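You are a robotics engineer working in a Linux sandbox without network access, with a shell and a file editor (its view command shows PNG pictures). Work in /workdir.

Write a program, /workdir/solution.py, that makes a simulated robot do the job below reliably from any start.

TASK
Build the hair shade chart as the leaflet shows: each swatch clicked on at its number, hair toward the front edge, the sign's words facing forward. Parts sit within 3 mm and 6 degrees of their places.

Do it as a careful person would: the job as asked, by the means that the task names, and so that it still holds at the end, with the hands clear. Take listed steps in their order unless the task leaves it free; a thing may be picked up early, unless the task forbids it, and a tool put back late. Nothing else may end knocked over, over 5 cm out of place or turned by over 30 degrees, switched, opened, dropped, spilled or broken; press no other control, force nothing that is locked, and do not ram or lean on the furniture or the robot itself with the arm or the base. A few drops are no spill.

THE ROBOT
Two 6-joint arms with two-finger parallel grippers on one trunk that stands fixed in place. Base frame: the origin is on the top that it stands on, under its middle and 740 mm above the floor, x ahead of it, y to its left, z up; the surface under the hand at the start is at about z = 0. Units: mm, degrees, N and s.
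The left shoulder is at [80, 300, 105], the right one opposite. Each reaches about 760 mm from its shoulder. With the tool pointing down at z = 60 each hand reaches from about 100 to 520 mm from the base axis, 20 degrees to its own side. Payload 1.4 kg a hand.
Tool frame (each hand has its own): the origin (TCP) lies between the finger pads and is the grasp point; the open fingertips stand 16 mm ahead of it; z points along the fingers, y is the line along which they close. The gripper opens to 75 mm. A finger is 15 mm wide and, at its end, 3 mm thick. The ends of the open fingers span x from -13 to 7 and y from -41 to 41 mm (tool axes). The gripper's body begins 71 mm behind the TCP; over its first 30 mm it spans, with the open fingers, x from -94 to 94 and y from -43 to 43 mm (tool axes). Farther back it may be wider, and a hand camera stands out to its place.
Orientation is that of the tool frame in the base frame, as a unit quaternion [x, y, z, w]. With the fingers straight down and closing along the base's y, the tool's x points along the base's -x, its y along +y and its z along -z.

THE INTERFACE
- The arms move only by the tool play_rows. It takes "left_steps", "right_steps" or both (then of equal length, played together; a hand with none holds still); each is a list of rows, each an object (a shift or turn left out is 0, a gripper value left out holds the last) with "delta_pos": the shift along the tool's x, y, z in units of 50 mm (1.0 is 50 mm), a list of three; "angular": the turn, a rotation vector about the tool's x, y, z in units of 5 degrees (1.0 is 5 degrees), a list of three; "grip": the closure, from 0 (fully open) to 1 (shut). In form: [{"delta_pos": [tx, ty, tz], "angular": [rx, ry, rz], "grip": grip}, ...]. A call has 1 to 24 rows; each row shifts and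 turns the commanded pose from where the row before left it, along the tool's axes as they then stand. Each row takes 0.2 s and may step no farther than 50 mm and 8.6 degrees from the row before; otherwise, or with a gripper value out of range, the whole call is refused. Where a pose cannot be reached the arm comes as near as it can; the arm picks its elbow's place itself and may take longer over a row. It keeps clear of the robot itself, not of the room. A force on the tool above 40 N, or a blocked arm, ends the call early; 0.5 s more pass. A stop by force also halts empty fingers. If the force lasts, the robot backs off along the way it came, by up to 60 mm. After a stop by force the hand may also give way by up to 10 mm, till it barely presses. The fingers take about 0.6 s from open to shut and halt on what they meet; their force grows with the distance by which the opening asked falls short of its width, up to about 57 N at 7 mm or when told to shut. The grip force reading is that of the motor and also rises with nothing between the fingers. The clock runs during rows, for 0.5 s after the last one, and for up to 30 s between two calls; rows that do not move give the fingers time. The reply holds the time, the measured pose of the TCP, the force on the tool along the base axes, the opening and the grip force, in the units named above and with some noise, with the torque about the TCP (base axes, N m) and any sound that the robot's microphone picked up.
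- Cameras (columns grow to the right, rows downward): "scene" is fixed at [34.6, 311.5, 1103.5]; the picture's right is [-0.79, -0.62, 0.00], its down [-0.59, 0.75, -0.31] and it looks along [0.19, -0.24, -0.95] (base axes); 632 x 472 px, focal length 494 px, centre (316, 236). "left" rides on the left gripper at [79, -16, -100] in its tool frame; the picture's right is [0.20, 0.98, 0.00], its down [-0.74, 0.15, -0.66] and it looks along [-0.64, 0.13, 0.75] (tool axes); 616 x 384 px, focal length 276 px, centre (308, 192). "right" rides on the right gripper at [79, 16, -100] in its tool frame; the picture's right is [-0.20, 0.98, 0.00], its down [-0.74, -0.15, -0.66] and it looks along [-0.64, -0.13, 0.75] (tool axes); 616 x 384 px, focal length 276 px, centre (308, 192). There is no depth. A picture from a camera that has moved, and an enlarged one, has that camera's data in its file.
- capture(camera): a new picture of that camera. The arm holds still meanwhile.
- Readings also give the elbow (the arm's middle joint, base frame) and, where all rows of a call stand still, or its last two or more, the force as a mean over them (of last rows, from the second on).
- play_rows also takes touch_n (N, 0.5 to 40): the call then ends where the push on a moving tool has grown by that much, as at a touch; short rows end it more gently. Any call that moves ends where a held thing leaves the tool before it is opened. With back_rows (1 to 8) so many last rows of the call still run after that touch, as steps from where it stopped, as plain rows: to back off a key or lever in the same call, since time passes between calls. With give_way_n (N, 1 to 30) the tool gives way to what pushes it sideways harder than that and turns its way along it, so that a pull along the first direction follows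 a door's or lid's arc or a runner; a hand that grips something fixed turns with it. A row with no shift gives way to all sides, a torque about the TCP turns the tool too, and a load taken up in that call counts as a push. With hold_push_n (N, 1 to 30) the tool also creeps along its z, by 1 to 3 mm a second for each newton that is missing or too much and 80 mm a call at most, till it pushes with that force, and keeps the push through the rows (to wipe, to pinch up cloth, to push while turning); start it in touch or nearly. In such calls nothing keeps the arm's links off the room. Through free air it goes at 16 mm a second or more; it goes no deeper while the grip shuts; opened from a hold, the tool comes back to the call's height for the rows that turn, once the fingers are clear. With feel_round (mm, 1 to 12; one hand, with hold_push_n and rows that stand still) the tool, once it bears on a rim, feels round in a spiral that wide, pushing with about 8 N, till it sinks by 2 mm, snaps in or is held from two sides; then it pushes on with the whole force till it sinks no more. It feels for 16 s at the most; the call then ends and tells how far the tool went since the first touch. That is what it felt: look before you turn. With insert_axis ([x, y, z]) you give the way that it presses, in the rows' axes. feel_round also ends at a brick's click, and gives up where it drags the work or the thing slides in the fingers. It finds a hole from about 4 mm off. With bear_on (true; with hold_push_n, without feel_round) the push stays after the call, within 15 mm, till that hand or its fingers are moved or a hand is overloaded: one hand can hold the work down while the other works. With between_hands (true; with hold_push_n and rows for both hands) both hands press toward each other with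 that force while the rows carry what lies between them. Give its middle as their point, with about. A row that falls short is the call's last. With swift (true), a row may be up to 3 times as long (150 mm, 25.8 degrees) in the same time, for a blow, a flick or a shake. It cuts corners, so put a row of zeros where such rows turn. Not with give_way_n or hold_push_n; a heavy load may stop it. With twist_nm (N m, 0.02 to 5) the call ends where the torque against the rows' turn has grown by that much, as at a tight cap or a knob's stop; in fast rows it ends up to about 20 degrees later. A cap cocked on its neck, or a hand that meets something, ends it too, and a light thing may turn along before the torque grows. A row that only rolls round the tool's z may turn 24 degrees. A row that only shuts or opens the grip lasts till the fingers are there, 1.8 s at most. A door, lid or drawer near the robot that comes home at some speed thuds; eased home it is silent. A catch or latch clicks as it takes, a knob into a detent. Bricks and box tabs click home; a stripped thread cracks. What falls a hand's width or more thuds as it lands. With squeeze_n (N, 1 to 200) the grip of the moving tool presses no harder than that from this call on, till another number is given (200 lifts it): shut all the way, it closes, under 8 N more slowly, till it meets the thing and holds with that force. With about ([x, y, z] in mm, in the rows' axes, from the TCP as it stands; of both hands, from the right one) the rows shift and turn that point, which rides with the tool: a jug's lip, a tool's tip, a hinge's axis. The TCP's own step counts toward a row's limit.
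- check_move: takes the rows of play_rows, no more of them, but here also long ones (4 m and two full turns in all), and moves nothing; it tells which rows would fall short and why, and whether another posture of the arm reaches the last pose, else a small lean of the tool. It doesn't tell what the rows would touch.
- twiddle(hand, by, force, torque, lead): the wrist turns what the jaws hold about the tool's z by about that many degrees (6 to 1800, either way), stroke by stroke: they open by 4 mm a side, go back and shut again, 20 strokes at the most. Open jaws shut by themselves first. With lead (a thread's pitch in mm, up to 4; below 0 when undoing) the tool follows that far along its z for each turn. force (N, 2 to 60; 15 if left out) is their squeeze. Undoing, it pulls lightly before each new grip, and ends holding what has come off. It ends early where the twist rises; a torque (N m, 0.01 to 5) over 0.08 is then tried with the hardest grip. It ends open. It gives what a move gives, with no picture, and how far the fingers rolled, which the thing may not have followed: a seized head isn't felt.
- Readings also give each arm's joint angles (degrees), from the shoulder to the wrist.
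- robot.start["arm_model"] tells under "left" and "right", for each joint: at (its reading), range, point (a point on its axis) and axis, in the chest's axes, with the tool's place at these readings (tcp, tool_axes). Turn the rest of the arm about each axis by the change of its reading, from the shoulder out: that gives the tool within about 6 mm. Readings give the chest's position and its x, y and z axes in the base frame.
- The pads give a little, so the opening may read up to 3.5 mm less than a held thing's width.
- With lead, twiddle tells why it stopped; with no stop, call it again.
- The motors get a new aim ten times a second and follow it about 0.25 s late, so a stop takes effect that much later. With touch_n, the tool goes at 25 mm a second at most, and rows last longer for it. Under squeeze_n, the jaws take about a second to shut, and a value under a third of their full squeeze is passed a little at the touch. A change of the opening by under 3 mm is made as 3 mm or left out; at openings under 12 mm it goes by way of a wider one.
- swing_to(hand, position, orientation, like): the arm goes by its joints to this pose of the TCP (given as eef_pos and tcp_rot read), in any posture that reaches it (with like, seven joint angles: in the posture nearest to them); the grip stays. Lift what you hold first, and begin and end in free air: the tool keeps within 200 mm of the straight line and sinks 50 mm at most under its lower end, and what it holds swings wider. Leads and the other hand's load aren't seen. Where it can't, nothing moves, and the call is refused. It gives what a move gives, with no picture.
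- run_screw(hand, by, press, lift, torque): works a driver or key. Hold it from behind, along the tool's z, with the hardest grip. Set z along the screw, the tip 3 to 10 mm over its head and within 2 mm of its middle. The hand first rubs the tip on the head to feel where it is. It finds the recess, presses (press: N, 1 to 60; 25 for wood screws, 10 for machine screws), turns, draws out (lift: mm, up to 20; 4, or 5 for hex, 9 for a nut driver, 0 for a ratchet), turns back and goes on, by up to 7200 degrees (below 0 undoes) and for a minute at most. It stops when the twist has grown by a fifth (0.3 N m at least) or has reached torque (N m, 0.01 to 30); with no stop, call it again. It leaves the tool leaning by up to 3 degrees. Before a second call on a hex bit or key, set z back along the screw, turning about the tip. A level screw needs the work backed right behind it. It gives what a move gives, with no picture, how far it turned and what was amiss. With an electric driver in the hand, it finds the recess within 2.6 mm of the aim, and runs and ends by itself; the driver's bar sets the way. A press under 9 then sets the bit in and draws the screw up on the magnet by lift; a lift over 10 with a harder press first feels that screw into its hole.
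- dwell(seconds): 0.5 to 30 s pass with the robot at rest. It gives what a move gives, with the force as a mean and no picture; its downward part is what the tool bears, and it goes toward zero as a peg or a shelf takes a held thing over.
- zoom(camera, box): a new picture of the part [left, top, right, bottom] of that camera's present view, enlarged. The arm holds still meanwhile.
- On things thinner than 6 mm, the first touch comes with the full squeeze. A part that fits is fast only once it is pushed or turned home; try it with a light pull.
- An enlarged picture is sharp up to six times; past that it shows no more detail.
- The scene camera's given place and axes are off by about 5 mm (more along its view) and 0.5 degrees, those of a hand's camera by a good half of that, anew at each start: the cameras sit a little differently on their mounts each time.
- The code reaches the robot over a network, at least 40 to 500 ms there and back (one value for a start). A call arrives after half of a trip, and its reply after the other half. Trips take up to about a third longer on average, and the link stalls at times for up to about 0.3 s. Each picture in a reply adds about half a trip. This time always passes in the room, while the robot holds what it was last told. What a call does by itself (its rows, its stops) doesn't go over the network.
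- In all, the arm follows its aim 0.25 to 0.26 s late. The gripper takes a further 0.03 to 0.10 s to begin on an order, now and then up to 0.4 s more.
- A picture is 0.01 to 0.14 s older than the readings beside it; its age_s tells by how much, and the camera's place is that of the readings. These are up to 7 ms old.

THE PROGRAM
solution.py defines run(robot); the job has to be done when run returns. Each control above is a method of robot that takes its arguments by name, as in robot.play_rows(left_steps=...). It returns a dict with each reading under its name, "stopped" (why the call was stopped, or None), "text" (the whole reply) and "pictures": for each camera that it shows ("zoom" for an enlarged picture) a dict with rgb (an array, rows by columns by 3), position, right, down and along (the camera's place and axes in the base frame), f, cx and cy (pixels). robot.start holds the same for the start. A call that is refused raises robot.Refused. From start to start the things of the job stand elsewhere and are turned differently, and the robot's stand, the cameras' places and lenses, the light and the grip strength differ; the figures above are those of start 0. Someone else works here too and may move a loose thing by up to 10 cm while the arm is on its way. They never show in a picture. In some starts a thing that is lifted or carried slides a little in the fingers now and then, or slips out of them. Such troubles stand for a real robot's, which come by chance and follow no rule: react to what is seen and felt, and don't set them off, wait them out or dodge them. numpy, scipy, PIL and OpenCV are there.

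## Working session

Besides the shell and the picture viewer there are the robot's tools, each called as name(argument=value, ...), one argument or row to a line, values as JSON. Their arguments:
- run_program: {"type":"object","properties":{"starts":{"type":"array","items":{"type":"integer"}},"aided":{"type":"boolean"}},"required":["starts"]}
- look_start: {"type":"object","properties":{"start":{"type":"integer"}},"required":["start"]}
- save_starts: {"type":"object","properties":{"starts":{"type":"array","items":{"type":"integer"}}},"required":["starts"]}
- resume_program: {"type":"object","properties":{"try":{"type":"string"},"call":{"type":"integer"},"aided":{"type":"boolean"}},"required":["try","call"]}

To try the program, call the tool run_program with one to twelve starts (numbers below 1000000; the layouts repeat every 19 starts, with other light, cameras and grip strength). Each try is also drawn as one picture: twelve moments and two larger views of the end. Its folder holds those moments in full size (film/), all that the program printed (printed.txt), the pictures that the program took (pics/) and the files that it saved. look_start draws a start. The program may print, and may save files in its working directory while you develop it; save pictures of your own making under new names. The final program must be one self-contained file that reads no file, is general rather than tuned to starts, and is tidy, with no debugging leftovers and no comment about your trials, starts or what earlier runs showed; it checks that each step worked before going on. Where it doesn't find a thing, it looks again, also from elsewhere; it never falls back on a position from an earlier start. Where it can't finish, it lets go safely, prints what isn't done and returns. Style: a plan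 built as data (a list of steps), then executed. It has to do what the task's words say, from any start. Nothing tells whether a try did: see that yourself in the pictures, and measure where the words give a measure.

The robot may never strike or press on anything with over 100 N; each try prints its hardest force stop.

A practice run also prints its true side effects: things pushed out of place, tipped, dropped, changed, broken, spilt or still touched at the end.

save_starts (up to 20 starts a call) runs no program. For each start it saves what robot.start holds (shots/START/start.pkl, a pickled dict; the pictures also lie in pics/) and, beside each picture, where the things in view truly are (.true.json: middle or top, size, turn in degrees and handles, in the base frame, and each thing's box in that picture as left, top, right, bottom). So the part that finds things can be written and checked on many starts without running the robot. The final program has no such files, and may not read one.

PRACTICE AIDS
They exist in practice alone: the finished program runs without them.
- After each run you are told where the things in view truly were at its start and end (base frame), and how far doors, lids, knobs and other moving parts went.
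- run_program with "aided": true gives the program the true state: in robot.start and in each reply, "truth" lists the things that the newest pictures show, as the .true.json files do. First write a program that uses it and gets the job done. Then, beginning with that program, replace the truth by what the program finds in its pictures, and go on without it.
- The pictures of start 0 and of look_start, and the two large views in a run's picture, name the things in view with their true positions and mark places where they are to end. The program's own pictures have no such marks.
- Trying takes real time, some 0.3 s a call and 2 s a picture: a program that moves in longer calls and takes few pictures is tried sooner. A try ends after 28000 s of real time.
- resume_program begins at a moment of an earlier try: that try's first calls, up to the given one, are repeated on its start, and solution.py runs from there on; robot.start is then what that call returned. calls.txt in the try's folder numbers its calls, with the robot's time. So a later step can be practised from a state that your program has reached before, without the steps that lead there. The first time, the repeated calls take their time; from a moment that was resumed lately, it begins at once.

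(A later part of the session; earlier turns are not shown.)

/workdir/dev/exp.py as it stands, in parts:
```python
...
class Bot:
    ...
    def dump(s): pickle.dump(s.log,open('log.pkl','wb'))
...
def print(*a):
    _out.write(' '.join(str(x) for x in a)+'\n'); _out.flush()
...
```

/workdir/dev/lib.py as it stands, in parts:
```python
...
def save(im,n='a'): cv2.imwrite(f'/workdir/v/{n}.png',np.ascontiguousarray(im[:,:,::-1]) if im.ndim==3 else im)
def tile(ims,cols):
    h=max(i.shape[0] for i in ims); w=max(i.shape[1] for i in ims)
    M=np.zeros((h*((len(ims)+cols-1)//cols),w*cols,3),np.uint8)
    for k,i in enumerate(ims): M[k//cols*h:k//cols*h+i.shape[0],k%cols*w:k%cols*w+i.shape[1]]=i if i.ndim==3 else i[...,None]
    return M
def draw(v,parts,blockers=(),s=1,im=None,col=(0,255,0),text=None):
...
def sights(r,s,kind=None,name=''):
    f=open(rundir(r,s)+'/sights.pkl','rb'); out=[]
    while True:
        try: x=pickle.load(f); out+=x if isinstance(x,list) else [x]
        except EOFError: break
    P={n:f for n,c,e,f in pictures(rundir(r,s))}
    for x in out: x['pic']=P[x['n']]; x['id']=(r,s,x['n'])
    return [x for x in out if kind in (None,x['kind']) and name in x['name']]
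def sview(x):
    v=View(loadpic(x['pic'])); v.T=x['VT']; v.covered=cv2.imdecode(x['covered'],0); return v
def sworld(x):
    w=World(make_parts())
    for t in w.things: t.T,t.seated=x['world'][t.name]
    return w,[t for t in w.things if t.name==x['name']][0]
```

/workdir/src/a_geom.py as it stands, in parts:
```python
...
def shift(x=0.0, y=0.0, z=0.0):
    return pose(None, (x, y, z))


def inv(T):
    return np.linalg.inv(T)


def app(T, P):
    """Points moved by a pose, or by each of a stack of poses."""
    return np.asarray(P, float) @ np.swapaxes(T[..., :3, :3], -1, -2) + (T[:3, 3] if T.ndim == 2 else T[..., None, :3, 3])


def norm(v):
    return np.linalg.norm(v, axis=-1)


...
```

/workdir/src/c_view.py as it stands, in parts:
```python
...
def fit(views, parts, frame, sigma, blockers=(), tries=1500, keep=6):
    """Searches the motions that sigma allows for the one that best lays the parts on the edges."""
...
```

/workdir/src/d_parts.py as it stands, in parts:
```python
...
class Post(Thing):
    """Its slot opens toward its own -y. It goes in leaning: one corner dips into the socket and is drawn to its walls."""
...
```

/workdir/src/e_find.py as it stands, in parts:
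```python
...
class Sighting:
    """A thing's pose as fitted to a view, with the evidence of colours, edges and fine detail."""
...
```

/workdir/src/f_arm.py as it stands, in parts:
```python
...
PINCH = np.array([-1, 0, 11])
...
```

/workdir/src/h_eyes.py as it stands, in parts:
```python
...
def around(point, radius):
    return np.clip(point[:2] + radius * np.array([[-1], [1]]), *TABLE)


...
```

View /workdir/v/a.jpg

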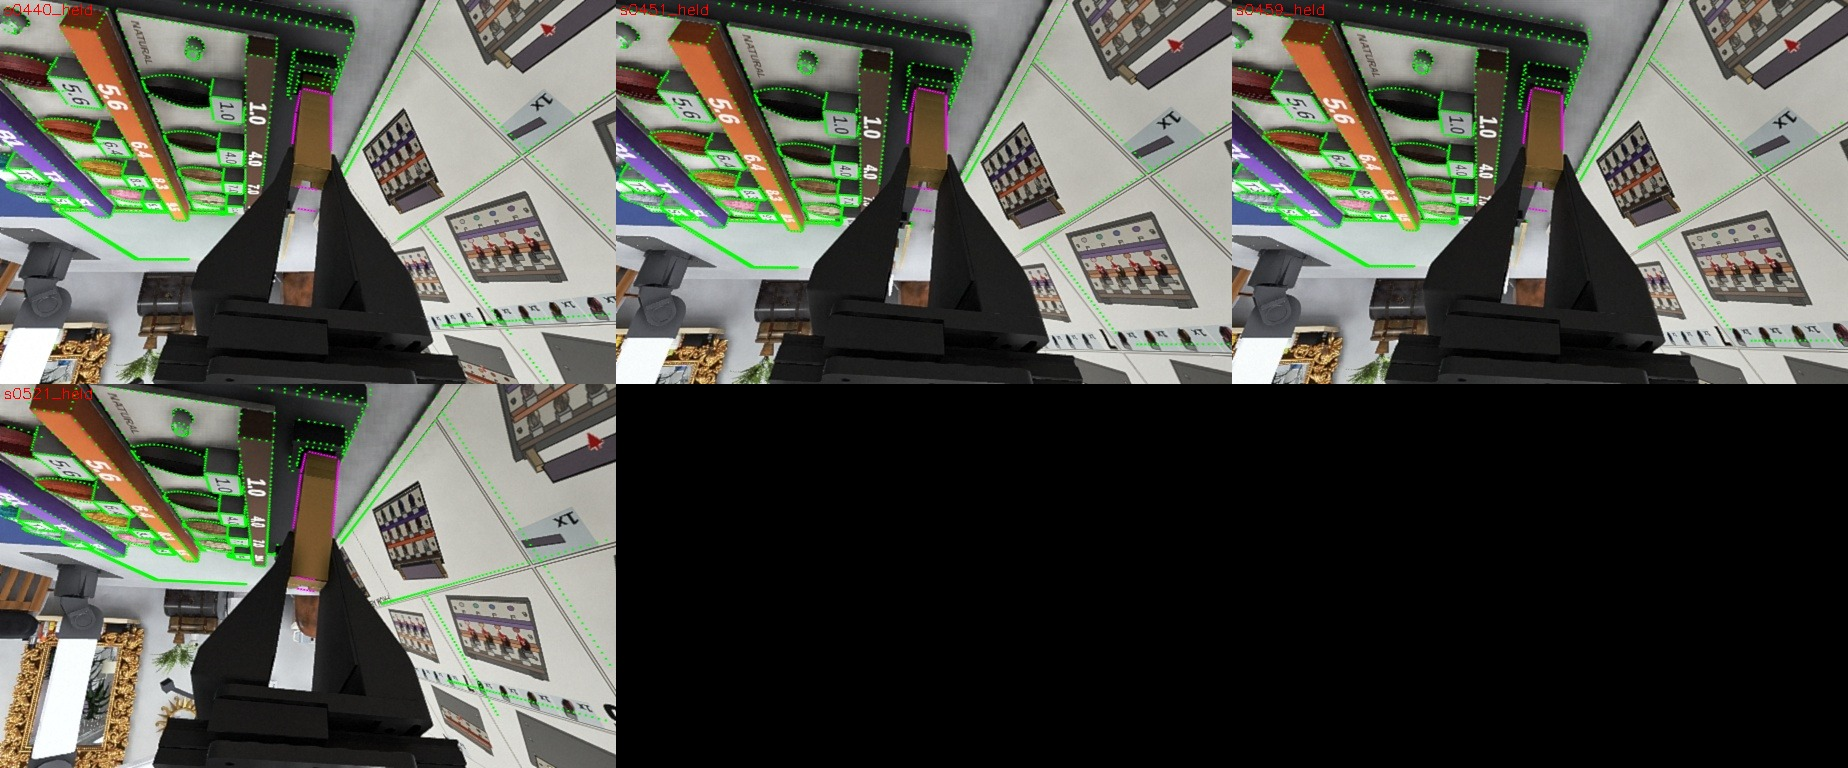

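```bash
cd /workdir && awk '$1>=405 && $1<=428' runs/032_start160/out.txt | grep -v "confirm" | cut -c1-200; cat > dev/t21.py <<'E'
exec(open('/workdir/dev/lib.py').read())
ims=[]
for r,s,n in [(32,160,425),(32,160,427),(32,160,440),(32,160,451),(31,151,466),(31,151,471)]:
    for e in sights(r,s,'held'):
        if abs(e['n']-n)<=0 or (s==160 and n==425 and 420<e['n']<425):
            v=sview(e); th=Post('left post',1); T=e['tool']@e['first']; axes=e['tool']@shift(*PINCH)
            a=Sighting(v,th,T,(1.5,.5,1,.4,1,.4),axes=axes); b=Sighting(v,th,T,(5,.5,5,.5,12,.5),axes=axes,tries=1500)
            print(s,e['n'],a.fit.twist,a.edges,a.score,b.fit.twist,b.edges,b.score)
            w=v.around(app(T,th.shape.corners),15)
            ims+=[draw(w,[(th.shape,T)],s=3),draw(w,[(th.shape,b.T)],s=3)]
save(tile(ims,6))
E
python dev/t21.py
```

```text
405 918    settle [ 0.48 0.06 -0.03 -0.15 0.21 0. ] [ 0.09 -0.05 0.02 -0.12 0.22 0.08] [0. 0. 0. 0. 0. 0.]
406 919   width 17.3
410 930   look right False [ 0.49 0.81 -0.69 -0.11 0.02 -0.18] sigma [1.48 1.47 1.33 0.36 0.36 0.35] 0.57 1750
410 930   in hand left post [-0.34 -0.19 -0.03 0.35 -0.02 0.12] [0.5 0.81 0.7 ]
413 936 == CHECKPOINT left post real 1734 cpu 127 rss 554
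413 936  move left 0.02 True  [473.93 150.18 16. ] -3 0 grip [ 0. -0.26 -0.97] [ 0. 0. 54.]
418 948   look left False [-1.17 -0.71 1.3 -0.01 0.06 -0.24] sigma [1.91 1.97 1.62 0.43 0.42 0.42] 0.65 1914
418 948   lying left post [ 0.56 -0.59 0.01 -0.04 -0.09 1.04] [0.93 0.89 0.35]
419 953    settle [ 0.29 0.05 1.45 -0.15 0. 0.03] [-0.03 -0.12 -0.12 0.14 -0.12 -0.01] [0. 0. 0. 0. 0. 0.]
420 954   width 17.5
423 960   look left True [ 0.47 1.71 0.76 0.08 -0.14 0.08] sigma [1.56 1.53 1.43 0.37 0.37 0.37] 0.69 1592
423 960   in hand left post [-1.33 0.1 -0.07 -0.08 -1.01 0.03] [0.51 0.66 0. ]
424 964    settle [-4.39 -1.56 -6.84 -0.23 -0.66 0.01] [-0.07 0.84 0.39 -0.79 0.58 -0.19] [-0.01 -0.04 -0.04 0.05 -0.04 -0. ]
425 964   look left True [-0.57 0.34 0.95 0.18 -0.06 0.12] sigma [1.19 1.18 1.22 0.32 0.31 0.3 ] 0.7 1581
425 964   in hand left post [-1.37 0.11 -0.03 -0.06 -1.04 0.01] [0.51 0.8 0. ]
425 964   aim [[-2.05 -1.6 8.23]]
428 971    settle [-3.18 -1.79 -7.24 -0.35 -0.5 -0.26] [ 0.03 1.01 0.12 -0.64 0.41 -0.38] [-0.01 -0.04 -0.04 0.05 -0.04 -0. ]
428 971   aim [[-2.33 -0.93 7.8 ]]
160 423 [-1.33  0.1  -0.07 -0.08 -1.01  0.03] 0.6591658609753128 1.170367171386547 [ 2.52 -0.08 11.85 -0.17 -0.24 -0.16] 0.6828520627848008 1.4960098794713237
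160 425 [-1.37  0.11 -0.03 -0.06 -1.04  0.01] 0.7989187958105399 1.3109833786273093 [ 2.29 -0.03 12.23 -0.18 -0.   -0.13] 0.7649376637666468 1.5787330490933544
160 440 [-1.46  0.08 -0.11  0.02 -1.17  0.03] 0.7863634724050629 1.2981536967563594 [ 2.09 -0.04 12.25  0.05 -0.13 -0.21] 0.7648344697448085 1.5753002265400446
160 451 [-1.38 -0.3  -0.22  0.35 -0.85  0.04] 0.6863832879062759 1.2006413594885024 [ 0.26 -0.48  2.34  0.45 -0.46 -0.08] 0.6596529024485708 1.1701001712570545
151 466 [ 0.01  0.34 -0.33 -0.12  0.03  0.02] 0.540942793686003 1.2105182641476304 [-3.52  1.24  4.96 -0.92  2.29 -0.28] 0.6592363119833329 1.4316987871770739
151 471 [-0.48  0.15  0.42 -0.06  0.1  -0.31] 0.6283283877844406 1.4082570086056645 [-1.55  0.38  1.9   0.04  0.79 -0.4 ] 0.656177491151846 1.4413126070650844
```

View /workdir/v/a.png

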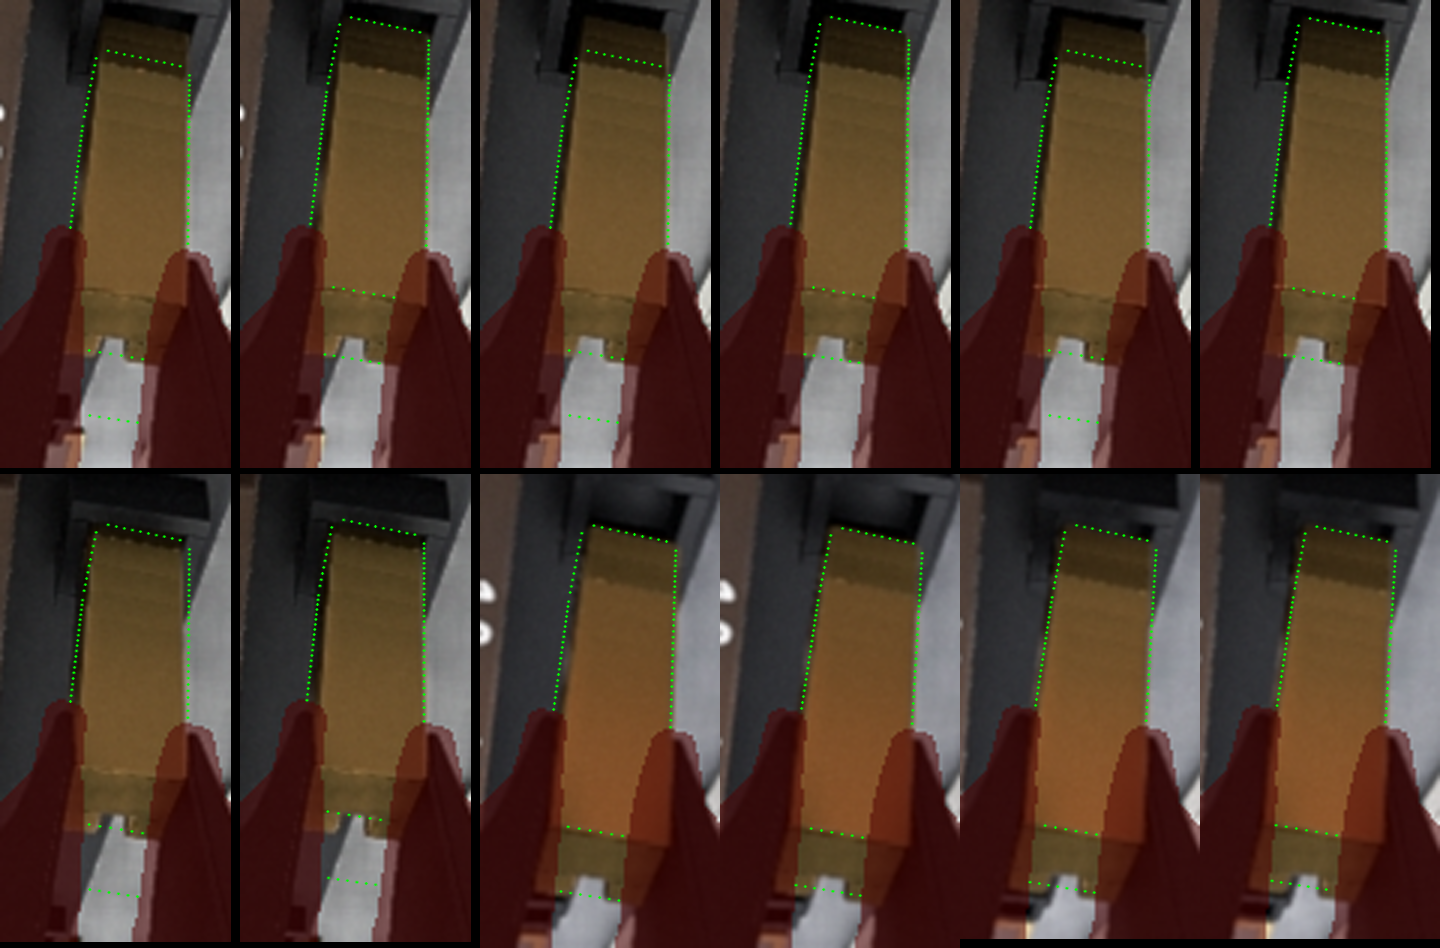

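```bash
cd /workdir && cat > dev/t22.py <<'E'
exec(open('/workdir/dev/lib.py').read())
out=[]
ds=[d for d in sorted(glob.glob('/workdir/runs/0*_start*')) if int(os.path.basename(d)[:3]) in (22,23,29,31,32) and os.path.exists(d+'/my')]
for d in ds[int(sys.argv[1])::2]:
    r,s=int(os.path.basename(d)[:3]),int(d.split('start')[1])
    try: S=sights(r,s,'held')
    except Exception as ex: print(d,ex); continue
    for e in S:
        v=sview(e); w,th=sworld(e); T=e['tool']@e['first']; axes=e['tool']@shift(*PINCH)
        a=Sighting(v,th,T,(1.5,.5,1,.4,1,.4),axes=axes); bs=[]
        for z in (0,8):
            b=Sighting(v,th,shift(z=-z)@T,(3,.5,4,.5,10,.5),axes=axes,tries=1000)
            m=app(b.T@inv(T),axes[:3,3])-axes[:3,3]
            bs.append((m,b.fit.twist[4],b.edges,b.score,b.paint))
        out.append((r,s,e['n'],th.name,th.small,a.fit.twist,a.edges,a.score,bs))
pickle.dump(out,open('/tmp/t22_%s.pkl'%sys.argv[1],'wb'))
E
(OMP_NUM_THREADS=1 timeout 560 python dev/t22.py 0 & OMP_NUM_THREADS=1 timeout 560 python dev/t22.py 1; wait); ls -la /tmp/t22*
```

```text
-rw-r--r-- 1 agent agent 289733 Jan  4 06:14 /tmp/t22_0.pkl
-rw-r--r-- 1 agent agent 242617 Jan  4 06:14 /tmp/t22_1.pkl
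```

```bash
cd /workdir && cat > dev/t23.py <<'E'
import pickle,numpy as np
np.set_printoptions(precision=1,suppress=True,linewidth=200)
O=sorted(sum((pickle.load(open('/tmp/t22_%d.pkl'%k,'rb')) for k in (0,1)),[]),key=lambda x:x[:3]); print(len(O),sorted({x[:2] for x in O}))
for r,s,n,name,small,tw,e,sc,bs in O:
    pen=lambda b:b[3]-0.05*max(0,np.linalg.norm(b[0][:2])-2)
    b=max(bs,key=pen); c=max(bs,key=lambda b:b[3])
    if c[3]-sc>(0.1 if small else 0.05): print(r,s,n,name,tw[[0,2,4]],'e %.2f'%e,'|',b[0],'rot %.1f e %.2f gain %.2f pen %.2f'%(b[1],b[2],b[3]-sc,pen(b)-sc),'***' if pen(b)-sc>(0.15 if small else .09) else '')
E
python dev/t23.py
```

```text
1304 [(22, 88), (22, 90), (22, 91), (22, 92), (22, 93), (22, 94), (23, 60), (23, 101), (23, 102), (23, 105), (23, 106), (23, 112), (29, 119), (29, 123), (29, 124), (29, 132), (29, 220022), (29, 440044), (31, 137), (31, 142), (31, 143), (31, 150), (31, 151), (31, 440044), (32, 153), (32, 154), (32, 157), (32, 159), (32, 160), (32, 166)]
22 88 129 swatch 1.0 [ 0.7 -0.4 -1.1] e 0.84 | [-3.   0.1  2.1] rot 1.6 e 0.89 gain 0.14 pen 0.09 
22 88 150 swatch 4.0 [ 1.3  0.1 -0.7] e 0.90 | [-3.   0.3  1.6] rot 2.6 e 0.92 gain 0.11 pen 0.05 
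22 88 187 swatch 7.0 [ 0.5 -0.1 -0.3] e 0.80 | [-2.4  0.1  2. ] rot 3.4 e 0.85 gain 0.17 pen 0.15 
22 88 268 swatch 6.4 [ 0.8 -0.2 -0.7] e 0.81 | [-0.9  0.   1.4] rot 4.8 e 0.87 gain 0.12 pen 0.12 
22 88 276 swatch 6.4 [ 0.8 -0.2 -0.7] e 0.81 | [-0.8  0.   1.2] rot 4.8 e 0.87 gain 0.11 pen 0.11 
22 88 282 swatch 6.4 [ 0.8 -0.1 -0.6] e 0.81 | [-0.8  0.   1.2] rot 4.4 e 0.86 gain 0.12 pen 0.12 
22 88 286 swatch 6.4 [ 0.8 -0.  -0.6] e 0.82 | [-0.9  0.1  1.3] rot 5.7 e 0.85 gain 0.11 pen 0.11 
22 88 310 swatch 6.4 [ 0.8 -0.3 -0.7] e 0.81 | [-0.8  0.1  1.3] rot 4.0 e 0.86 gain 0.12 pen 0.12 
22 88 366 swatch 6.4 [ 0.  -0.4 -0.8] e 0.84 | [-1.   0.2  1.8] rot 2.8 e 0.88 gain 0.14 pen 0.14 
22 88 369 swatch 6.4 [-0.1 -0.3 -0.8] e 0.82 | [-1.5  0.2  2.3] rot 2.1 e 0.88 gain 0.15 pen 0.15 
22 88 486 swatch B1 [ 0.7  0.  -0.3] e 0.85 | [-2.2  0.2  2.2] rot 4.2 e 0.90 gain 0.18 pen 0.17 ***
22 90 244 swatch 5.6 [-0.1 -0.1 -0. ] e 0.81 | [-0.5  0.1  2.9] rot -0.9 e 0.88 gain 0.18 pen 0.18 ***
22 90 334 swatch 8.3 [ 0.6 -0.3 -0.8] e 0.78 | [-1.7  0.2  2.1] rot 3.4 e 0.86 gain 0.20 pen 0.20 ***
22 90 540 right post [-1.2 -0.7 -0.3] e 0.62 | [ 1.9  2.7 -9.2] rot -8.1 e 0.76 gain 0.10 pen 0.04 
22 91 125 swatch 1.0 [-0.4 -0.2  1.3] e 0.79 | [ 0.6 -0.2  1.1] rot 3.1 e 0.83 gain 0.10 pen 0.10 
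22 91 144 swatch 1.0 [-0.  -0.2 -0.3] e 0.85 | [-1.6 -0.1  2.6] rot 4.0 e 0.89 gain 0.13 pen 0.13 
22 91 181 swatch 7.0 [-0.4  0.2  1.4] e 0.69 | [-0.7  0.3  0.7] rot 4.6 e 0.81 gain 0.10 pen 0.10 
22 91 205 swatch 10.0 [ 0.9  0.3 -0.4] e 0.82 | [-2.3  0.1  1.7] rot 4.9 e 0.83 gain 0.12 pen 0.11 
22 91 260 swatch 6.4 [ 0.9 -0.  -0.7] e 0.79 | [-1.2  0.2  1.3] rot 4.6 e 0.84 gain 0.15 pen 0.15 ***
22 91 359 swatch V2 [-0.4  1.1 -0.6] e 0.80 | [ 0.9  1.3 -3.1] rot -3.2 e 0.89 gain 0.09 pen 0.09 
22 91 375 swatch V2 [ 0.1 -0.  -0.6] e 0.80 | [-1.2  0.3  1.7] rot 4.3 e 0.84 gain 0.18 pen 0.18 ***
22 91 396 swatch B1 [-0.3 -0.1 -0.6] e 0.84 | [-0.8  0.3  2. ] rot 4.4 e 0.89 gain 0.19 pen 0.19 ***
22 92 155 swatch 4.0 [ 0.5 -0.1 -0.9] e 0.73 | [-1.8  0.3  1.6] rot 0.4 e 0.84 gain 0.22 pen 0.22 ***
22 92 248 swatch 5.6 [-0.7 -0.3 -0.6] e 0.79 | [0.  0.1 1.4] rot 2.0 e 0.85 gain 0.15 pen 0.15 ***
22 92 491 left post [1.6 0.  0.3] e 0.74 | [ 0.8 -1.  -3.6] rot -3.0 e 0.83 gain 0.16 pen 0.16 ***
22 93 141 swatch 1.0 [-1.2 -0.6 -0.4] e 0.84 | [-0.1 -0.3  2.8] rot 3.6 e 0.89 gain 0.13 pen 0.13 
22 93 167 swatch 4.0 [-0.3  0.2  0.3] e 0.76 | [-0.1  0.5  2.1] rot -1.3 e 0.85 gain 0.25 pen 0.25 ***
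22 93 294 swatch 8.3 [ 0.6  0.  -0.6] e 0.83 | [-1.5  0.4  1.6] rot 4.1 e 0.87 gain 0.17 pen 0.17 ***
22 93 388 swatch B1 [-1.4 -0.6 -0.3] e 0.85 | [0.2 0.2 2.7] rot 4.5 e 0.90 gain 0.20 pen 0.20 ***
22 94 161 swatch 4.0 [ 0.2 -0.1 -0.2] e 0.76 | [-1.   0.   2.3] rot -2.1 e 0.87 gain 0.13 pen 0.13 
22 94 164 swatch 4.0 [-1.1 -1.  -0.7] e 0.79 | [-0.2 -0.1  1. ] rot -5.9 e 0.87 gain 0.12 pen 0.12 
22 94 289 swatch 6.4 [ 1.3  0.  -0.6] e 0.85 | [-3.   0.   2.1] rot 4.5 e 0.89 gain 0.14 pen 0.09 
22 94 317 swatch 8.3 [ 0.7  0.1 -0.4] e 0.84 | [-2.3  0.3  2. ] rot 5.1 e 0.86 gain 0.15 pen 0.13 
22 94 404 swatch B1 [ 0.2  0.  -0.6] e 0.86 | [-1.4  0.3  1.7] rot 4.3 e 0.90 gain 0.17 pen 0.17 ***
23 60 228 swatch 1.0 [-0.  -0.4 -0.1] e 0.85 | [-2.1 -0.1  2.6] rot 3.9 e 0.87 gain 0.14 pen 0.13 
23 60 339 swatch 6.4 [ 0.8 -0.2 -0.6] e 0.80 | [-2.8  0.1  1.9] rot 2.0 e 0.85 gain 0.13 pen 0.09 
23 60 414 swatch V2 [ 0.7 -0.3 -0.5] e 0.82 | [-2.2 -0.   1.4] rot 1.5 e 0.88 gain 0.15 pen 0.14 
23 60 569 sign [1.7 0.  1.9] e 0.78 | [ 0.3 -2.  -0.6] rot 3.7 e 0.85 gain 0.05 pen 0.05 
23 60 578 sign [ 1.7 -0.   2.1] e 0.70 | [ 0.3 -2.  -0.6] rot 4.0 e 0.76 gain 0.07 pen 0.07 
23 60 587 sign [ 1.4 -0.2  1.9] e 0.57 | [ 0.2 -1.9 -1. ] rot 4.6 e 0.64 gain 0.06 pen 0.06 
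23 60 594 sign [ 1.4 -0.2  1.7] e 0.55 | [ 0.3 -1.9 -0.6] rot 4.0 e 0.61 gain 0.06 pen 0.06 
23 60 597 sign [ 1.5 -0.3  1.6] e 0.55 | [ 0.3 -1.6 -1.6] rot 3.5 e 0.61 gain 0.07 pen 0.07 
23 60 601 sign [ 1.4 -0.3  1.5] e 0.55 | [ 0.2 -2.  -0.5] rot 3.8 e 0.60 gain 0.05 pen 0.04 
23 60 604 sign [ 1.4 -0.3  1.6] e 0.56 | [ 0.2 -2.1 -0.2] rot 3.3 e 0.61 gain 0.06 pen 0.05 
23 60 608 sign [ 1.3 -0.3  1.4] e 0.54 | [ 0.2 -2.2 -0.7] rot 3.9 e 0.61 gain 0.07 pen 0.06 
23 101 306 swatch 8.3 [ 0.6 -0.  -0.5] e 0.80 | [-1.8  0.3  2. ] rot 4.8 e 0.81 gain 0.13 pen 0.13 
23 101 320 swatch 9.5 [-0.6  0.   1.3] e 0.75 | [-0.8  0.4  1.5] rot 4.8 e 0.88 gain 0.13 pen 0.13 
23 101 484 right post [-0.3  0.2 -0.1] e 0.55 | [ 2.   4.9 -9.2] rot -5.4 e 0.71 gain 0.14 pen -0.03 
23 101 540 right post [-0.3  0.1  0. ] e 0.50 | [ 1.7  4.4 -8.8] rot -5.8 e 0.75 gain 0.14 pen 0.01 
23 102 132 swatch 1.0 [ 0.7  0.  -0.3] e 0.85 | [-1.8 -0.1  1.9] rot 3.9 e 0.88 gain 0.11 pen 0.11 
23 102 159 swatch 4.0 [ 0.2 -0.1 -0.3] e 0.82 | [-1.6  0.   2.2] rot 3.8 e 0.89 gain 0.15 pen 0.15 
23 102 235 swatch 5.6 [-1.7 -0.5  0.2] e 0.68 | [-3.7  0.1 -4.7] rot -8.5 e 0.86 gain 0.11 pen 0.02 
23 102 285 swatch 9.5 [ 0.1  0.2 -0.1] e 0.77 | [-2.2 -0.   2.2] rot 5.1 e 0.86 gain 0.20 pen 0.19 ***
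23 102 447 right post [-0.5  0.3 -0.3] e 0.75 | [-0.2  1.7 -3.7] rot -0.9 e 0.86 gain 0.11 pen 0.11 
23 102 459 right post [-0.2  0.1  0.1] e 0.63 | [ 2.9  0.1 -9.8] rot -7.8 e 0.69 gain 0.12 pen 0.08 
23 102 571 sign [ 1.6 -0.2  0.1] e 0.59 | [ 0.3 -0.8 -1.2] rot 5.0 e 0.65 gain 0.06 pen 0.06 
23 102 601 sign [ 1.9 -0.1  0.7] e 0.59 | [ 0.3 -1.4 -0.7] rot 5.9 e 0.66 gain 0.09 pen 0.09 
23 102 616 sign [ 1.9 -0.1  1.1] e 0.55 | [ 0.2 -1.3 -0.7] rot 7.5 e 0.66 gain 0.13 pen 0.13 ***
23 102 629 sign [ 1.8 -0.1  1.4] e 0.59 | [ 0.3 -1.1 -1.1] rot 8.1 e 0.71 gain 0.16 pen 0.16 ***
23 102 644 sign [ 1.9 -0.   1.8] e 0.53 | [ 0.2 -1.6 -0.4] rot 8.7 e 0.73 gain 0.24 pen 0.24 ***
23 105 155 swatch 7.0 [ 0.8 -0.1 -0.5] e 0.76 | [-2.7  0.1  2. ] rot 3.0 e 0.81 gain 0.17 pen 0.13 
23 105 475 left post [0.3 0.2 0.4] e 0.75 | [ 1.3  0.5 -7.9] rot -4.2 e 0.75 gain 0.32 pen 0.32 ***
23 105 502 right post [-0.9 -1.4  0.1] e 0.63 | [-1.7 -2.5 -0.7] rot -3.1 e 0.73 gain 0.11 pen 0.06 
23 106 232 swatch 6.4 [-0.1 -0.  -0.2] e 0.86 | [-1.3 -0.1  2.2] rot 5.1 e 0.90 gain 0.12 pen 0.12 
23 106 234 swatch 6.4 [0.  0.1 0. ] e 0.84 | [-1.5 -0.1  2.1] rot 5.6 e 0.88 gain 0.15 pen 0.15 ***
23 106 431 right post [-1.1 -0.6 -0. ] e 0.70 | [  3.7  -0.  -10.4] rot -6.9 e 0.80 gain 0.15 pen 0.06 
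23 106 461 sign [ 2.  -0.7  0.1] e 0.58 | [ 0.9 -4.7  1.8] rot 1.4 e 0.62 gain 0.05 pen -0.09 
23 106 467 sign [ 1.9 -0.6  0.1] e 0.62 | [ 0.9 -4.3  1.5] rot 1.9 e 0.65 gain 0.04 pen -0.08 
23 112 144 swatch 1.0 [-0.  -0.1 -0.5] e 0.80 | [-1.3 -0.1  2.5] rot 3.6 e 0.86 gain 0.16 pen 0.16 ***
23 112 179 swatch 7.0 [ 0.9 -0.2 -0.5] e 0.83 | [-2.4  0.1  1.9] rot 3.5 e 0.89 gain 0.17 pen 0.15 ***
23 112 331 swatch V2 [ 0.1 -0.3 -0.8] e 0.80 | [-0.9  0.2  1.4] rot 1.6 e 0.85 gain 0.18 pen 0.18 ***
23 112 333 swatch V2 [-0.  -0.4 -0.4] e 0.80 | [-1.4  0.3  1.9] rot 2.0 e 0.85 gain 0.13 pen 0.13 
23 112 443 right post [ 0.6 -2.7  2. ] e 0.69 | [ 0.6 -2.6  6. ] rot 1.4 e 0.80 gain 0.13 pen 0.09 
29 119 283 swatch 6.4 [-0.4 -0.3 -0.2] e 0.81 | [-0.5  0.3  2.5] rot -0.7 e 0.83 gain 0.13 pen 0.13 
29 119 299 swatch 8.3 [ 1.2  0.1 -0.8] e 0.74 | [ 2.2  0.3 -2.5] rot -6.1 e 0.85 gain 0.16 pen 0.15 
29 119 483 right post [-0.3  0.3 -0.3] e 0.68 | [  5.7   0.4 -15.2] rot -6.2 e 0.74 gain 0.18 pen -0.00 
29 119 485 right post [-0.1  0.2 -0.1] e 0.64 | [  3.7   0.7 -14.2] rot -8.5 e 0.67 gain 0.15 pen 0.06 
29 124 360 swatch T3 [-1.2  0.2 -0.8] e 0.80 | [ 3.1 -0.  -1.7] rot -3.9 e 0.90 gain 0.10 pen 0.05 
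29 124 375 swatch S1 [ 1.5 -0.2 -1. ] e 0.79 | [-3.   0.   2.2] rot 3.6 e 0.86 gain 0.21 pen 0.16 ***
29 124 461 right post [-1.1  0.5 -0.4] e 0.66 | [ 3.9 -0.5 -1.2] rot -2.3 e 0.84 gain 0.20 pen 0.11 
29 132 49 natural strip [ 1.   4.3 -0.5] e 0.74 | [ 0.2 -0.6 -6.5] rot -1.0 e 0.84 gain 0.10 pen 0.10 ***
29 132 51 natural strip [ 1.   4.1 -0.6] e 0.74 | [ 0.  -0.5 -6.5] rot -1.2 e 0.84 gain 0.10 pen 0.10 ***
29 132 55 natural strip [ 1.1  3.9 -0. ] e 0.73 | [ 0.  -0.4 -6.1] rot -0.6 e 0.84 gain 0.11 pen 0.11 ***
29 132 58 natural strip [1.  4.3 0.1] e 0.77 | [-0.  -0.3 -5.9] rot 0.1 e 0.82 gain 0.06 pen 0.06 
29 132 132 swatch 1.0 [-0. -0. -1.] e 0.80 | [ 1.9  0.1 -1.3] rot -4.8 e 0.90 gain 0.10 pen 0.10 
29 132 332 swatch 6.4 [ 0.3  0.6 -0.8] e 0.72 | [ 0.4 -0.1 -0.4] rot -6.2 e 0.86 gain 0.15 pen 0.15 ***
29 220022 152 swatch 7.0 [ 0.5 -0.1 -0.6] e 0.79 | [-0.8  0.1  1. ] rot 3.0 e 0.83 gain 0.13 pen 0.13 
29 220022 241 swatch 6.4 [ 0.5 -0.4 -0.9] e 0.84 | [-0.8  0.1  1.5] rot 2.2 e 0.91 gain 0.16 pen 0.16 ***
29 220022 243 swatch 6.4 [ 0.3 -0.4 -0.8] e 0.83 | [-1.5  0.2  2.2] rot 2.8 e 0.90 gain 0.15 pen 0.15 ***
29 220022 333 swatch B1 [-0.2  0.5 -0.5] e 0.58 | [-0.4  0.1 -0.6] rot 3.9 e 0.68 gain 0.19 pen 0.19 ***
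31 137 160 swatch 4.0 [ 0.3 -0.2 -0.5] e 0.86 | [-2.2  0.   2.1] rot 2.9 e 0.92 gain 0.14 pen 0.13 
31 137 162 swatch 4.0 [ 0.4 -0.3 -0.5] e 0.79 | [-1.3  0.2  2.5] rot -1.5 e 0.87 gain 0.22 pen 0.22 ***
31 137 466 right post [-1.5  0.8  1.4] e 0.66 | [ 0.4  4.  -1.1] rot 3.2 e 0.75 gain 0.11 pen 0.00 
31 137 468 right post [-1.2  0.1  1. ] e 0.62 | [ 0.4  3.8 -0.8] rot 2.5 e 0.69 gain 0.12 pen 0.04 
31 137 485 right post [2.4 0.1 2. ] e 0.73 | [-0.   0.2 -0.8] rot 5.0 e 0.78 gain 0.15 pen 0.15 
31 142 174 swatch 7.0 [ 1.  -0.1 -0.4] e 0.74 | [-1.   0.   1.7] rot -1.0 e 0.78 gain 0.13 pen 0.13 
31 142 191 swatch 10.0 [-0.2 -0.1 -0.6] e 0.74 | [-0.8 -0.   1.5] rot 3.0 e 0.78 gain 0.12 pen 0.12 
31 142 224 swatch 5.6 [-0.2 -0.5  0.1] e 0.77 | [-2.   0.   2.4] rot 2.8 e 0.86 gain 0.12 pen 0.12 
31 142 226 swatch 5.6 [ 0.4 -0.1  0.2] e 0.79 | [-1.7  0.1  2.6] rot 1.1 e 0.85 gain 0.23 pen 0.23 ***
31 142 257 swatch 6.4 [ 0.9 -0.3 -0.9] e 0.80 | [-2.2  0.2  1.8] rot 2.1 e 0.87 gain 0.15 pen 0.14 
31 142 271 swatch 8.3 [-0.8 -0.5 -0.7] e 0.80 | [-0.7 -0.   2.6] rot 3.5 e 0.84 gain 0.15 pen 0.15 ***
31 142 287 swatch 9.5 [-1.3 -0.6 -0.5] e 0.70 | [ 1.4 -0.4  1.3] rot 3.1 e 0.78 gain 0.15 pen 0.15 
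31 142 367 swatch T3 [-1.2  0.2 -0.1] e 0.63 | [-1.  -0.1  0.5] rot 4.9 e 0.70 gain 0.18 pen 0.18 ***
31 142 456 right post [-0.4 -0.2  0.1] e 0.63 | [ 2.3  0.2 -9.4] rot -6.3 e 0.65 gain 0.15 pen 0.13 
31 143 126 swatch 1.0 [-0.2 -0.6 -0.4] e 0.80 | [-1.2 -0.3  3.2] rot 2.2 e 0.86 gain 0.19 pen 0.19 ***
31 143 238 left post [-1.1  0.9  0.3] e 0.86 | [  0.8   0.3 -10.5] rot -6.6 e 0.82 gain 0.30 pen 0.30 ***
31 143 258 swatch 6.4 [ 0.3 -0.2 -0.3] e 0.81 | [-1.1  0.3  1.9] rot 4.0 e 0.84 gain 0.12 pen 0.12 
31 143 260 swatch 6.4 [ 0.2 -0.2 -0.4] e 0.78 | [-1.4  0.3  2.2] rot 4.0 e 0.84 gain 0.16 pen 0.16 ***
31 143 276 swatch 8.3 [ 0.8  0.  -0.4] e 0.81 | [-2.2  0.3  2.3] rot 5.4 e 0.85 gain 0.16 pen 0.15 
31 143 325 swatch V2 [ 0.   0.3 -0.6] e 0.80 | [ 1.2 -0.2 -0.9] rot -4.0 e 0.87 gain 0.10 pen 0.10 
31 143 344 swatch B1 [ 0.7  0.3 -0.5] e 0.87 | [-1.8  0.3  1.5] rot 4.3 e 0.90 gain 0.16 pen 0.16 ***
31 143 411 left post [-0.1 -0.5  0.7] e 0.84 | [ 1.2 -0.2 -5.4] rot -5.2 e 0.72 gain 0.20 pen 0.20 ***
31 143 462 right post [-0.8  0.3 -0. ] e 0.70 | [  3.2   0.7 -12.6] rot -6.8 e 0.69 gain 0.13 pen 0.07 
31 150 180 swatch 7.0 [ 0.8 -0.2 -0.6] e 0.83 | [-2.2  0.3  1.7] rot 3.3 e 0.87 gain 0.14 pen 0.13 
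31 150 182 swatch 7.0 [ 0.7  0.1 -0.2] e 0.76 | [-2.4  0.3  1.8] rot 4.1 e 0.84 gain 0.18 pen 0.16 ***
31 150 253 swatch 6.4 [ 0.  -0.  -0.3] e 0.83 | [-1.5  0.1  1.6] rot 3.0 e 0.87 gain 0.10 pen 0.10 
31 150 255 swatch 6.4 [ 0.  -0.1 -0.4] e 0.81 | [-1.7  0.1  1.9] rot 2.9 e 0.87 gain 0.13 pen 0.13 
31 150 444 right post [ 1.  -3.4  2.4] e 0.69 | [ 0.9 -2.6  5.8] rot 2.1 e 0.83 gain 0.12 pen 0.09 
31 151 154 swatch 1.0 [ 0.6  0.5 -0.7] e 0.75 | [ 1.3 -0.2 -1.5] rot -4.7 e 0.84 gain 0.12 pen 0.12 
31 151 204 swatch 7.0 [0.7 0.2 0. ] e 0.72 | [-1.9  0.1  1.3] rot 5.0 e 0.79 gain 0.17 pen 0.17 ***
31 151 216 swatch 7.0 [0.8 0.2 0.1] e 0.74 | [-2.4  0.1  1.7] rot 5.4 e 0.79 gain 0.18 pen 0.16 ***
31 151 310 swatch 8.3 [ 0.8  0.3 -0. ] e 0.73 | [ 1.8  0.  -1.8] rot -6.0 e 0.78 gain 0.11 pen 0.11 
31 151 314 swatch 8.3 [ 0.4  0.6 -0.6] e 0.75 | [-1.9 -0.   1.7] rot 4.8 e 0.82 gain 0.20 pen 0.20 ***
31 151 528 left post [-1.   0.2  0.5] e 0.53 | [ 1.5 -5.7 -0.1] rot -1.3 e 0.75 gain 0.35 pen 0.15 ***
31 440044 179 swatch 4.0 [-5.4 -1.5 -0.3] e 0.66 | [4.  3.4 2.2] rot 3.2 e 0.82 gain 0.24 pen 0.08 
31 440044 193 swatch 4.0 [ 0.7 -0.1 -0.4] e 0.88 | [-2.8  0.1  2.1] rot 3.7 e 0.93 gain 0.15 pen 0.11 
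31 440044 195 swatch 4.0 [ 0.7 -0.  -0.1] e 0.85 | [-3.2  0.1  2.3] rot 4.6 e 0.88 gain 0.14 pen 0.08 
31 440044 378 swatch V2 [-0.1 -0.5 -0.3] e 0.77 | [-2.1  0.3  2.3] rot 3.4 e 0.84 gain 0.24 pen 0.23 ***
31 440044 460 left post [ 0.3 -0.2 -0.4] e 0.83 | [  1.   -1.2 -12.8] rot -1.0 e 0.71 gain 0.16 pen 0.16 ***
31 440044 462 left post [ 0.3 -0.2 -0.4] e 0.86 | [ 0.3 -1.  -7.6] rot -4.6 e 0.78 gain 0.16 pen 0.16 ***
31 440044 476 right post [-0.1 -0.5  0.5] e 0.72 | [ 0.   0.3 -8. ] rot -8.1 e 0.72 gain 0.12 pen 0.12 
32 153 147 swatch 1.0 [-0.2 -0.4 -0.4] e 0.85 | [-0.9 -0.1  2.5] rot 4.0 e 0.90 gain 0.15 pen 0.15 
32 153 149 swatch 1.0 [-0.2 -0.8 -0.8] e 0.81 | [-1.  -0.2  2.8] rot 3.3 e 0.91 gain 0.18 pen 0.18 ***
32 153 177 swatch 4.0 [ 0.6 -0.1 -0.4] e 0.84 | [-2.7 -0.3  2.2] rot 3.3 e 0.87 gain 0.15 pen 0.11 
32 153 190 swatch 7.0 [ 0.  -0.1 -0.1] e 0.76 | [-1.7 -0.3  2.3] rot 4.0 e 0.83 gain 0.18 pen 0.18 ***
32 153 267 swatch 6.4 [-0.5 -0.5 -0.4] e 0.84 | [-1.5 -0.3  2.7] rot 3.4 e 0.84 gain 0.10 pen 0.10 
32 153 447 right post [-1.  -1.7  1.1] e 0.67 | [-0.   1.6  4.7] rot 2.4 e 0.80 gain 0.11 pen 0.11 
32 153 476 right post [ 2.1 -0.3 -0.2] e 0.82 | [-1.1 -2.8  1.5] rot 1.2 e 0.90 gain 0.12 pen 0.08 
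32 153 486 right post [-0.3 -0.2 -0.3] e 0.69 | [ 1.7  1.4 -8.9] rot -8.5 e 0.70 gain 0.12 pen 0.11 
32 154 125 swatch 1.0 [ 0.6 -0.2 -0.6] e 0.87 | [-2.1 -0.1  2.3] rot 4.0 e 0.92 gain 0.15 pen 0.15 
32 154 141 swatch 4.0 [ 0.  -0.5 -1. ] e 0.82 | [-2.4  0.1  2.3] rot 1.4 e 0.91 gain 0.18 pen 0.16 ***
32 154 159 swatch 7.0 [ 0.7 -0.2 -0.5] e 0.78 | [-2.1  0.1  1.8] rot 3.5 e 0.84 gain 0.18 pen 0.17 ***
32 154 173 swatch 10.0 [ 0.2 -0.3 -0.6] e 0.80 | [-1.4  0.   2.2] rot 2.6 e 0.88 gain 0.18 pen 0.18 ***
32 154 230 swatch 6.4 [ 1.  -0.  -0.6] e 0.87 | [-1.8  0.2  1.3] rot 3.4 e 0.90 gain 0.14 pen 0.14 
32 154 306 swatch V2 [ 0.8  0.4 -0.3] e 0.82 | [-0.8  0.3  1.1] rot -1.3 e 0.86 gain 0.24 pen 0.24 ***
32 154 400 left post [-0.6  0.4 -0.2] e 0.56 | [ 0.9 -4.7 -1.2] rot -2.2 e 0.66 gain 0.12 pen -0.03 
32 157 122 swatch 1.0 [ 0.2 -0.2 -0.5] e 0.81 | [-1.5 -0.2  2.2] rot 3.4 e 0.89 gain 0.16 pen 0.16 ***
32 157 171 swatch 10.0 [-0.9  0.1 -0.7] e 0.71 | [ 2.7 -0.1 -1.6] rot -3.9 e 0.80 gain 0.10 pen 0.07 
32 157 205 left post [-1.7  0.1 -0.2] e 0.67 | [  2.6  -0.5 -22.3] rot 0.5 e 0.92 gain 0.56 pen 0.53 ***
32 157 260 swatch 8.3 [ 0.9 -0.2 -0.8] e 0.82 | [-1.9  0.2  1.8] rot 3.1 e 0.89 gain 0.18 pen 0.18 ***
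32 157 341 swatch B1 [ 0.8 -0.1  0.3] e 0.82 | [-2.   0.2  1.4] rot 3.3 e 0.91 gain 0.15 pen 0.15 
32 159 177 swatch 7.0 [ 1.   0.  -0.8] e 0.84 | [-2.2  0.1  1. ] rot 2.4 e 0.87 gain 0.13 pen 0.12 
32 159 473 right post [ 0.   0.9 -0.1] e 0.73 | [ 1.1 -0.  -1.2] rot 0.3 e 0.74 gain 0.02 pen 0.02 
32 159 475 right post [0.1 0.7 0. ] e 0.56 | [  6.1  -0.2 -12. ] rot -5.8 e 0.72 gain 0.30 pen 0.10 
32 160 121 swatch 1.0 [ 0.1  0.7 -0.5] e 0.69 | [ 2.3 -0.5 -2. ] rot -3.5 e 0.78 gain 0.10 pen 0.08 
32 160 135 swatch 1.0 [ 0.3 -0.3 -0.6] e 0.85 | [-1.2 -0.1  1.9] rot 3.5 e 0.91 gain 0.15 pen 0.15 
32 160 317 swatch V2 [ 0.3  0.9 -0.8] e 0.79 | [-0.6  1.5 -2.9] rot -4.1 e 0.87 gain 0.12 pen 0.12 
32 160 345 swatch B1 [ 0.4  0.7 -0. ] e 0.60 | [ 0.5  0.3 -0.4] rot 4.5 e 0.66 gain 0.16 pen 0.16 ***
32 160 423 left post [-1.3 -0.1 -1. ] e 0.66 | [  0.7  -1.3 -11.5] rot -0.5 e 0.67 gain 0.31 pen 0.31 ***
32 160 425 left post [-1.4 -0.  -1. ] e 0.80 | [  1.   -1.7 -11.9] rot -0.2 e 0.75 gain 0.25 pen 0.25 ***
32 160 440 left post [-1.5 -0.1 -1.2] e 0.79 | [  0.9  -1.7 -11.7] rot -0.4 e 0.76 gain 0.27 pen 0.27 ***
32 160 555 right post [-0.3 -0.1 -0.4] e 0.47 | [ 5.  -0.6 -3.4] rot 1.5 e 0.57 gain 0.15 pen -0.01 
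32 166 283 swatch 6.4 [ 0.3 -0.  -0.6] e 0.83 | [-1.   0.2  1.5] rot 2.9 e 0.87 gain 0.14 pen 0.14 
32 166 520 left post [-2.5 -0.5 -0.2] e 0.84 | [ 1.5  1.3 -8. ] rot -6.5 e 0.76 gain 0.32 pen 0.32 ***
32 166 572 right post [-0.4  0.3 -0.3] e 0.65 | [  3.1   0.4 -14.6] rot -8.3 e 0.66 gain 0.13 pen 0.07 
```

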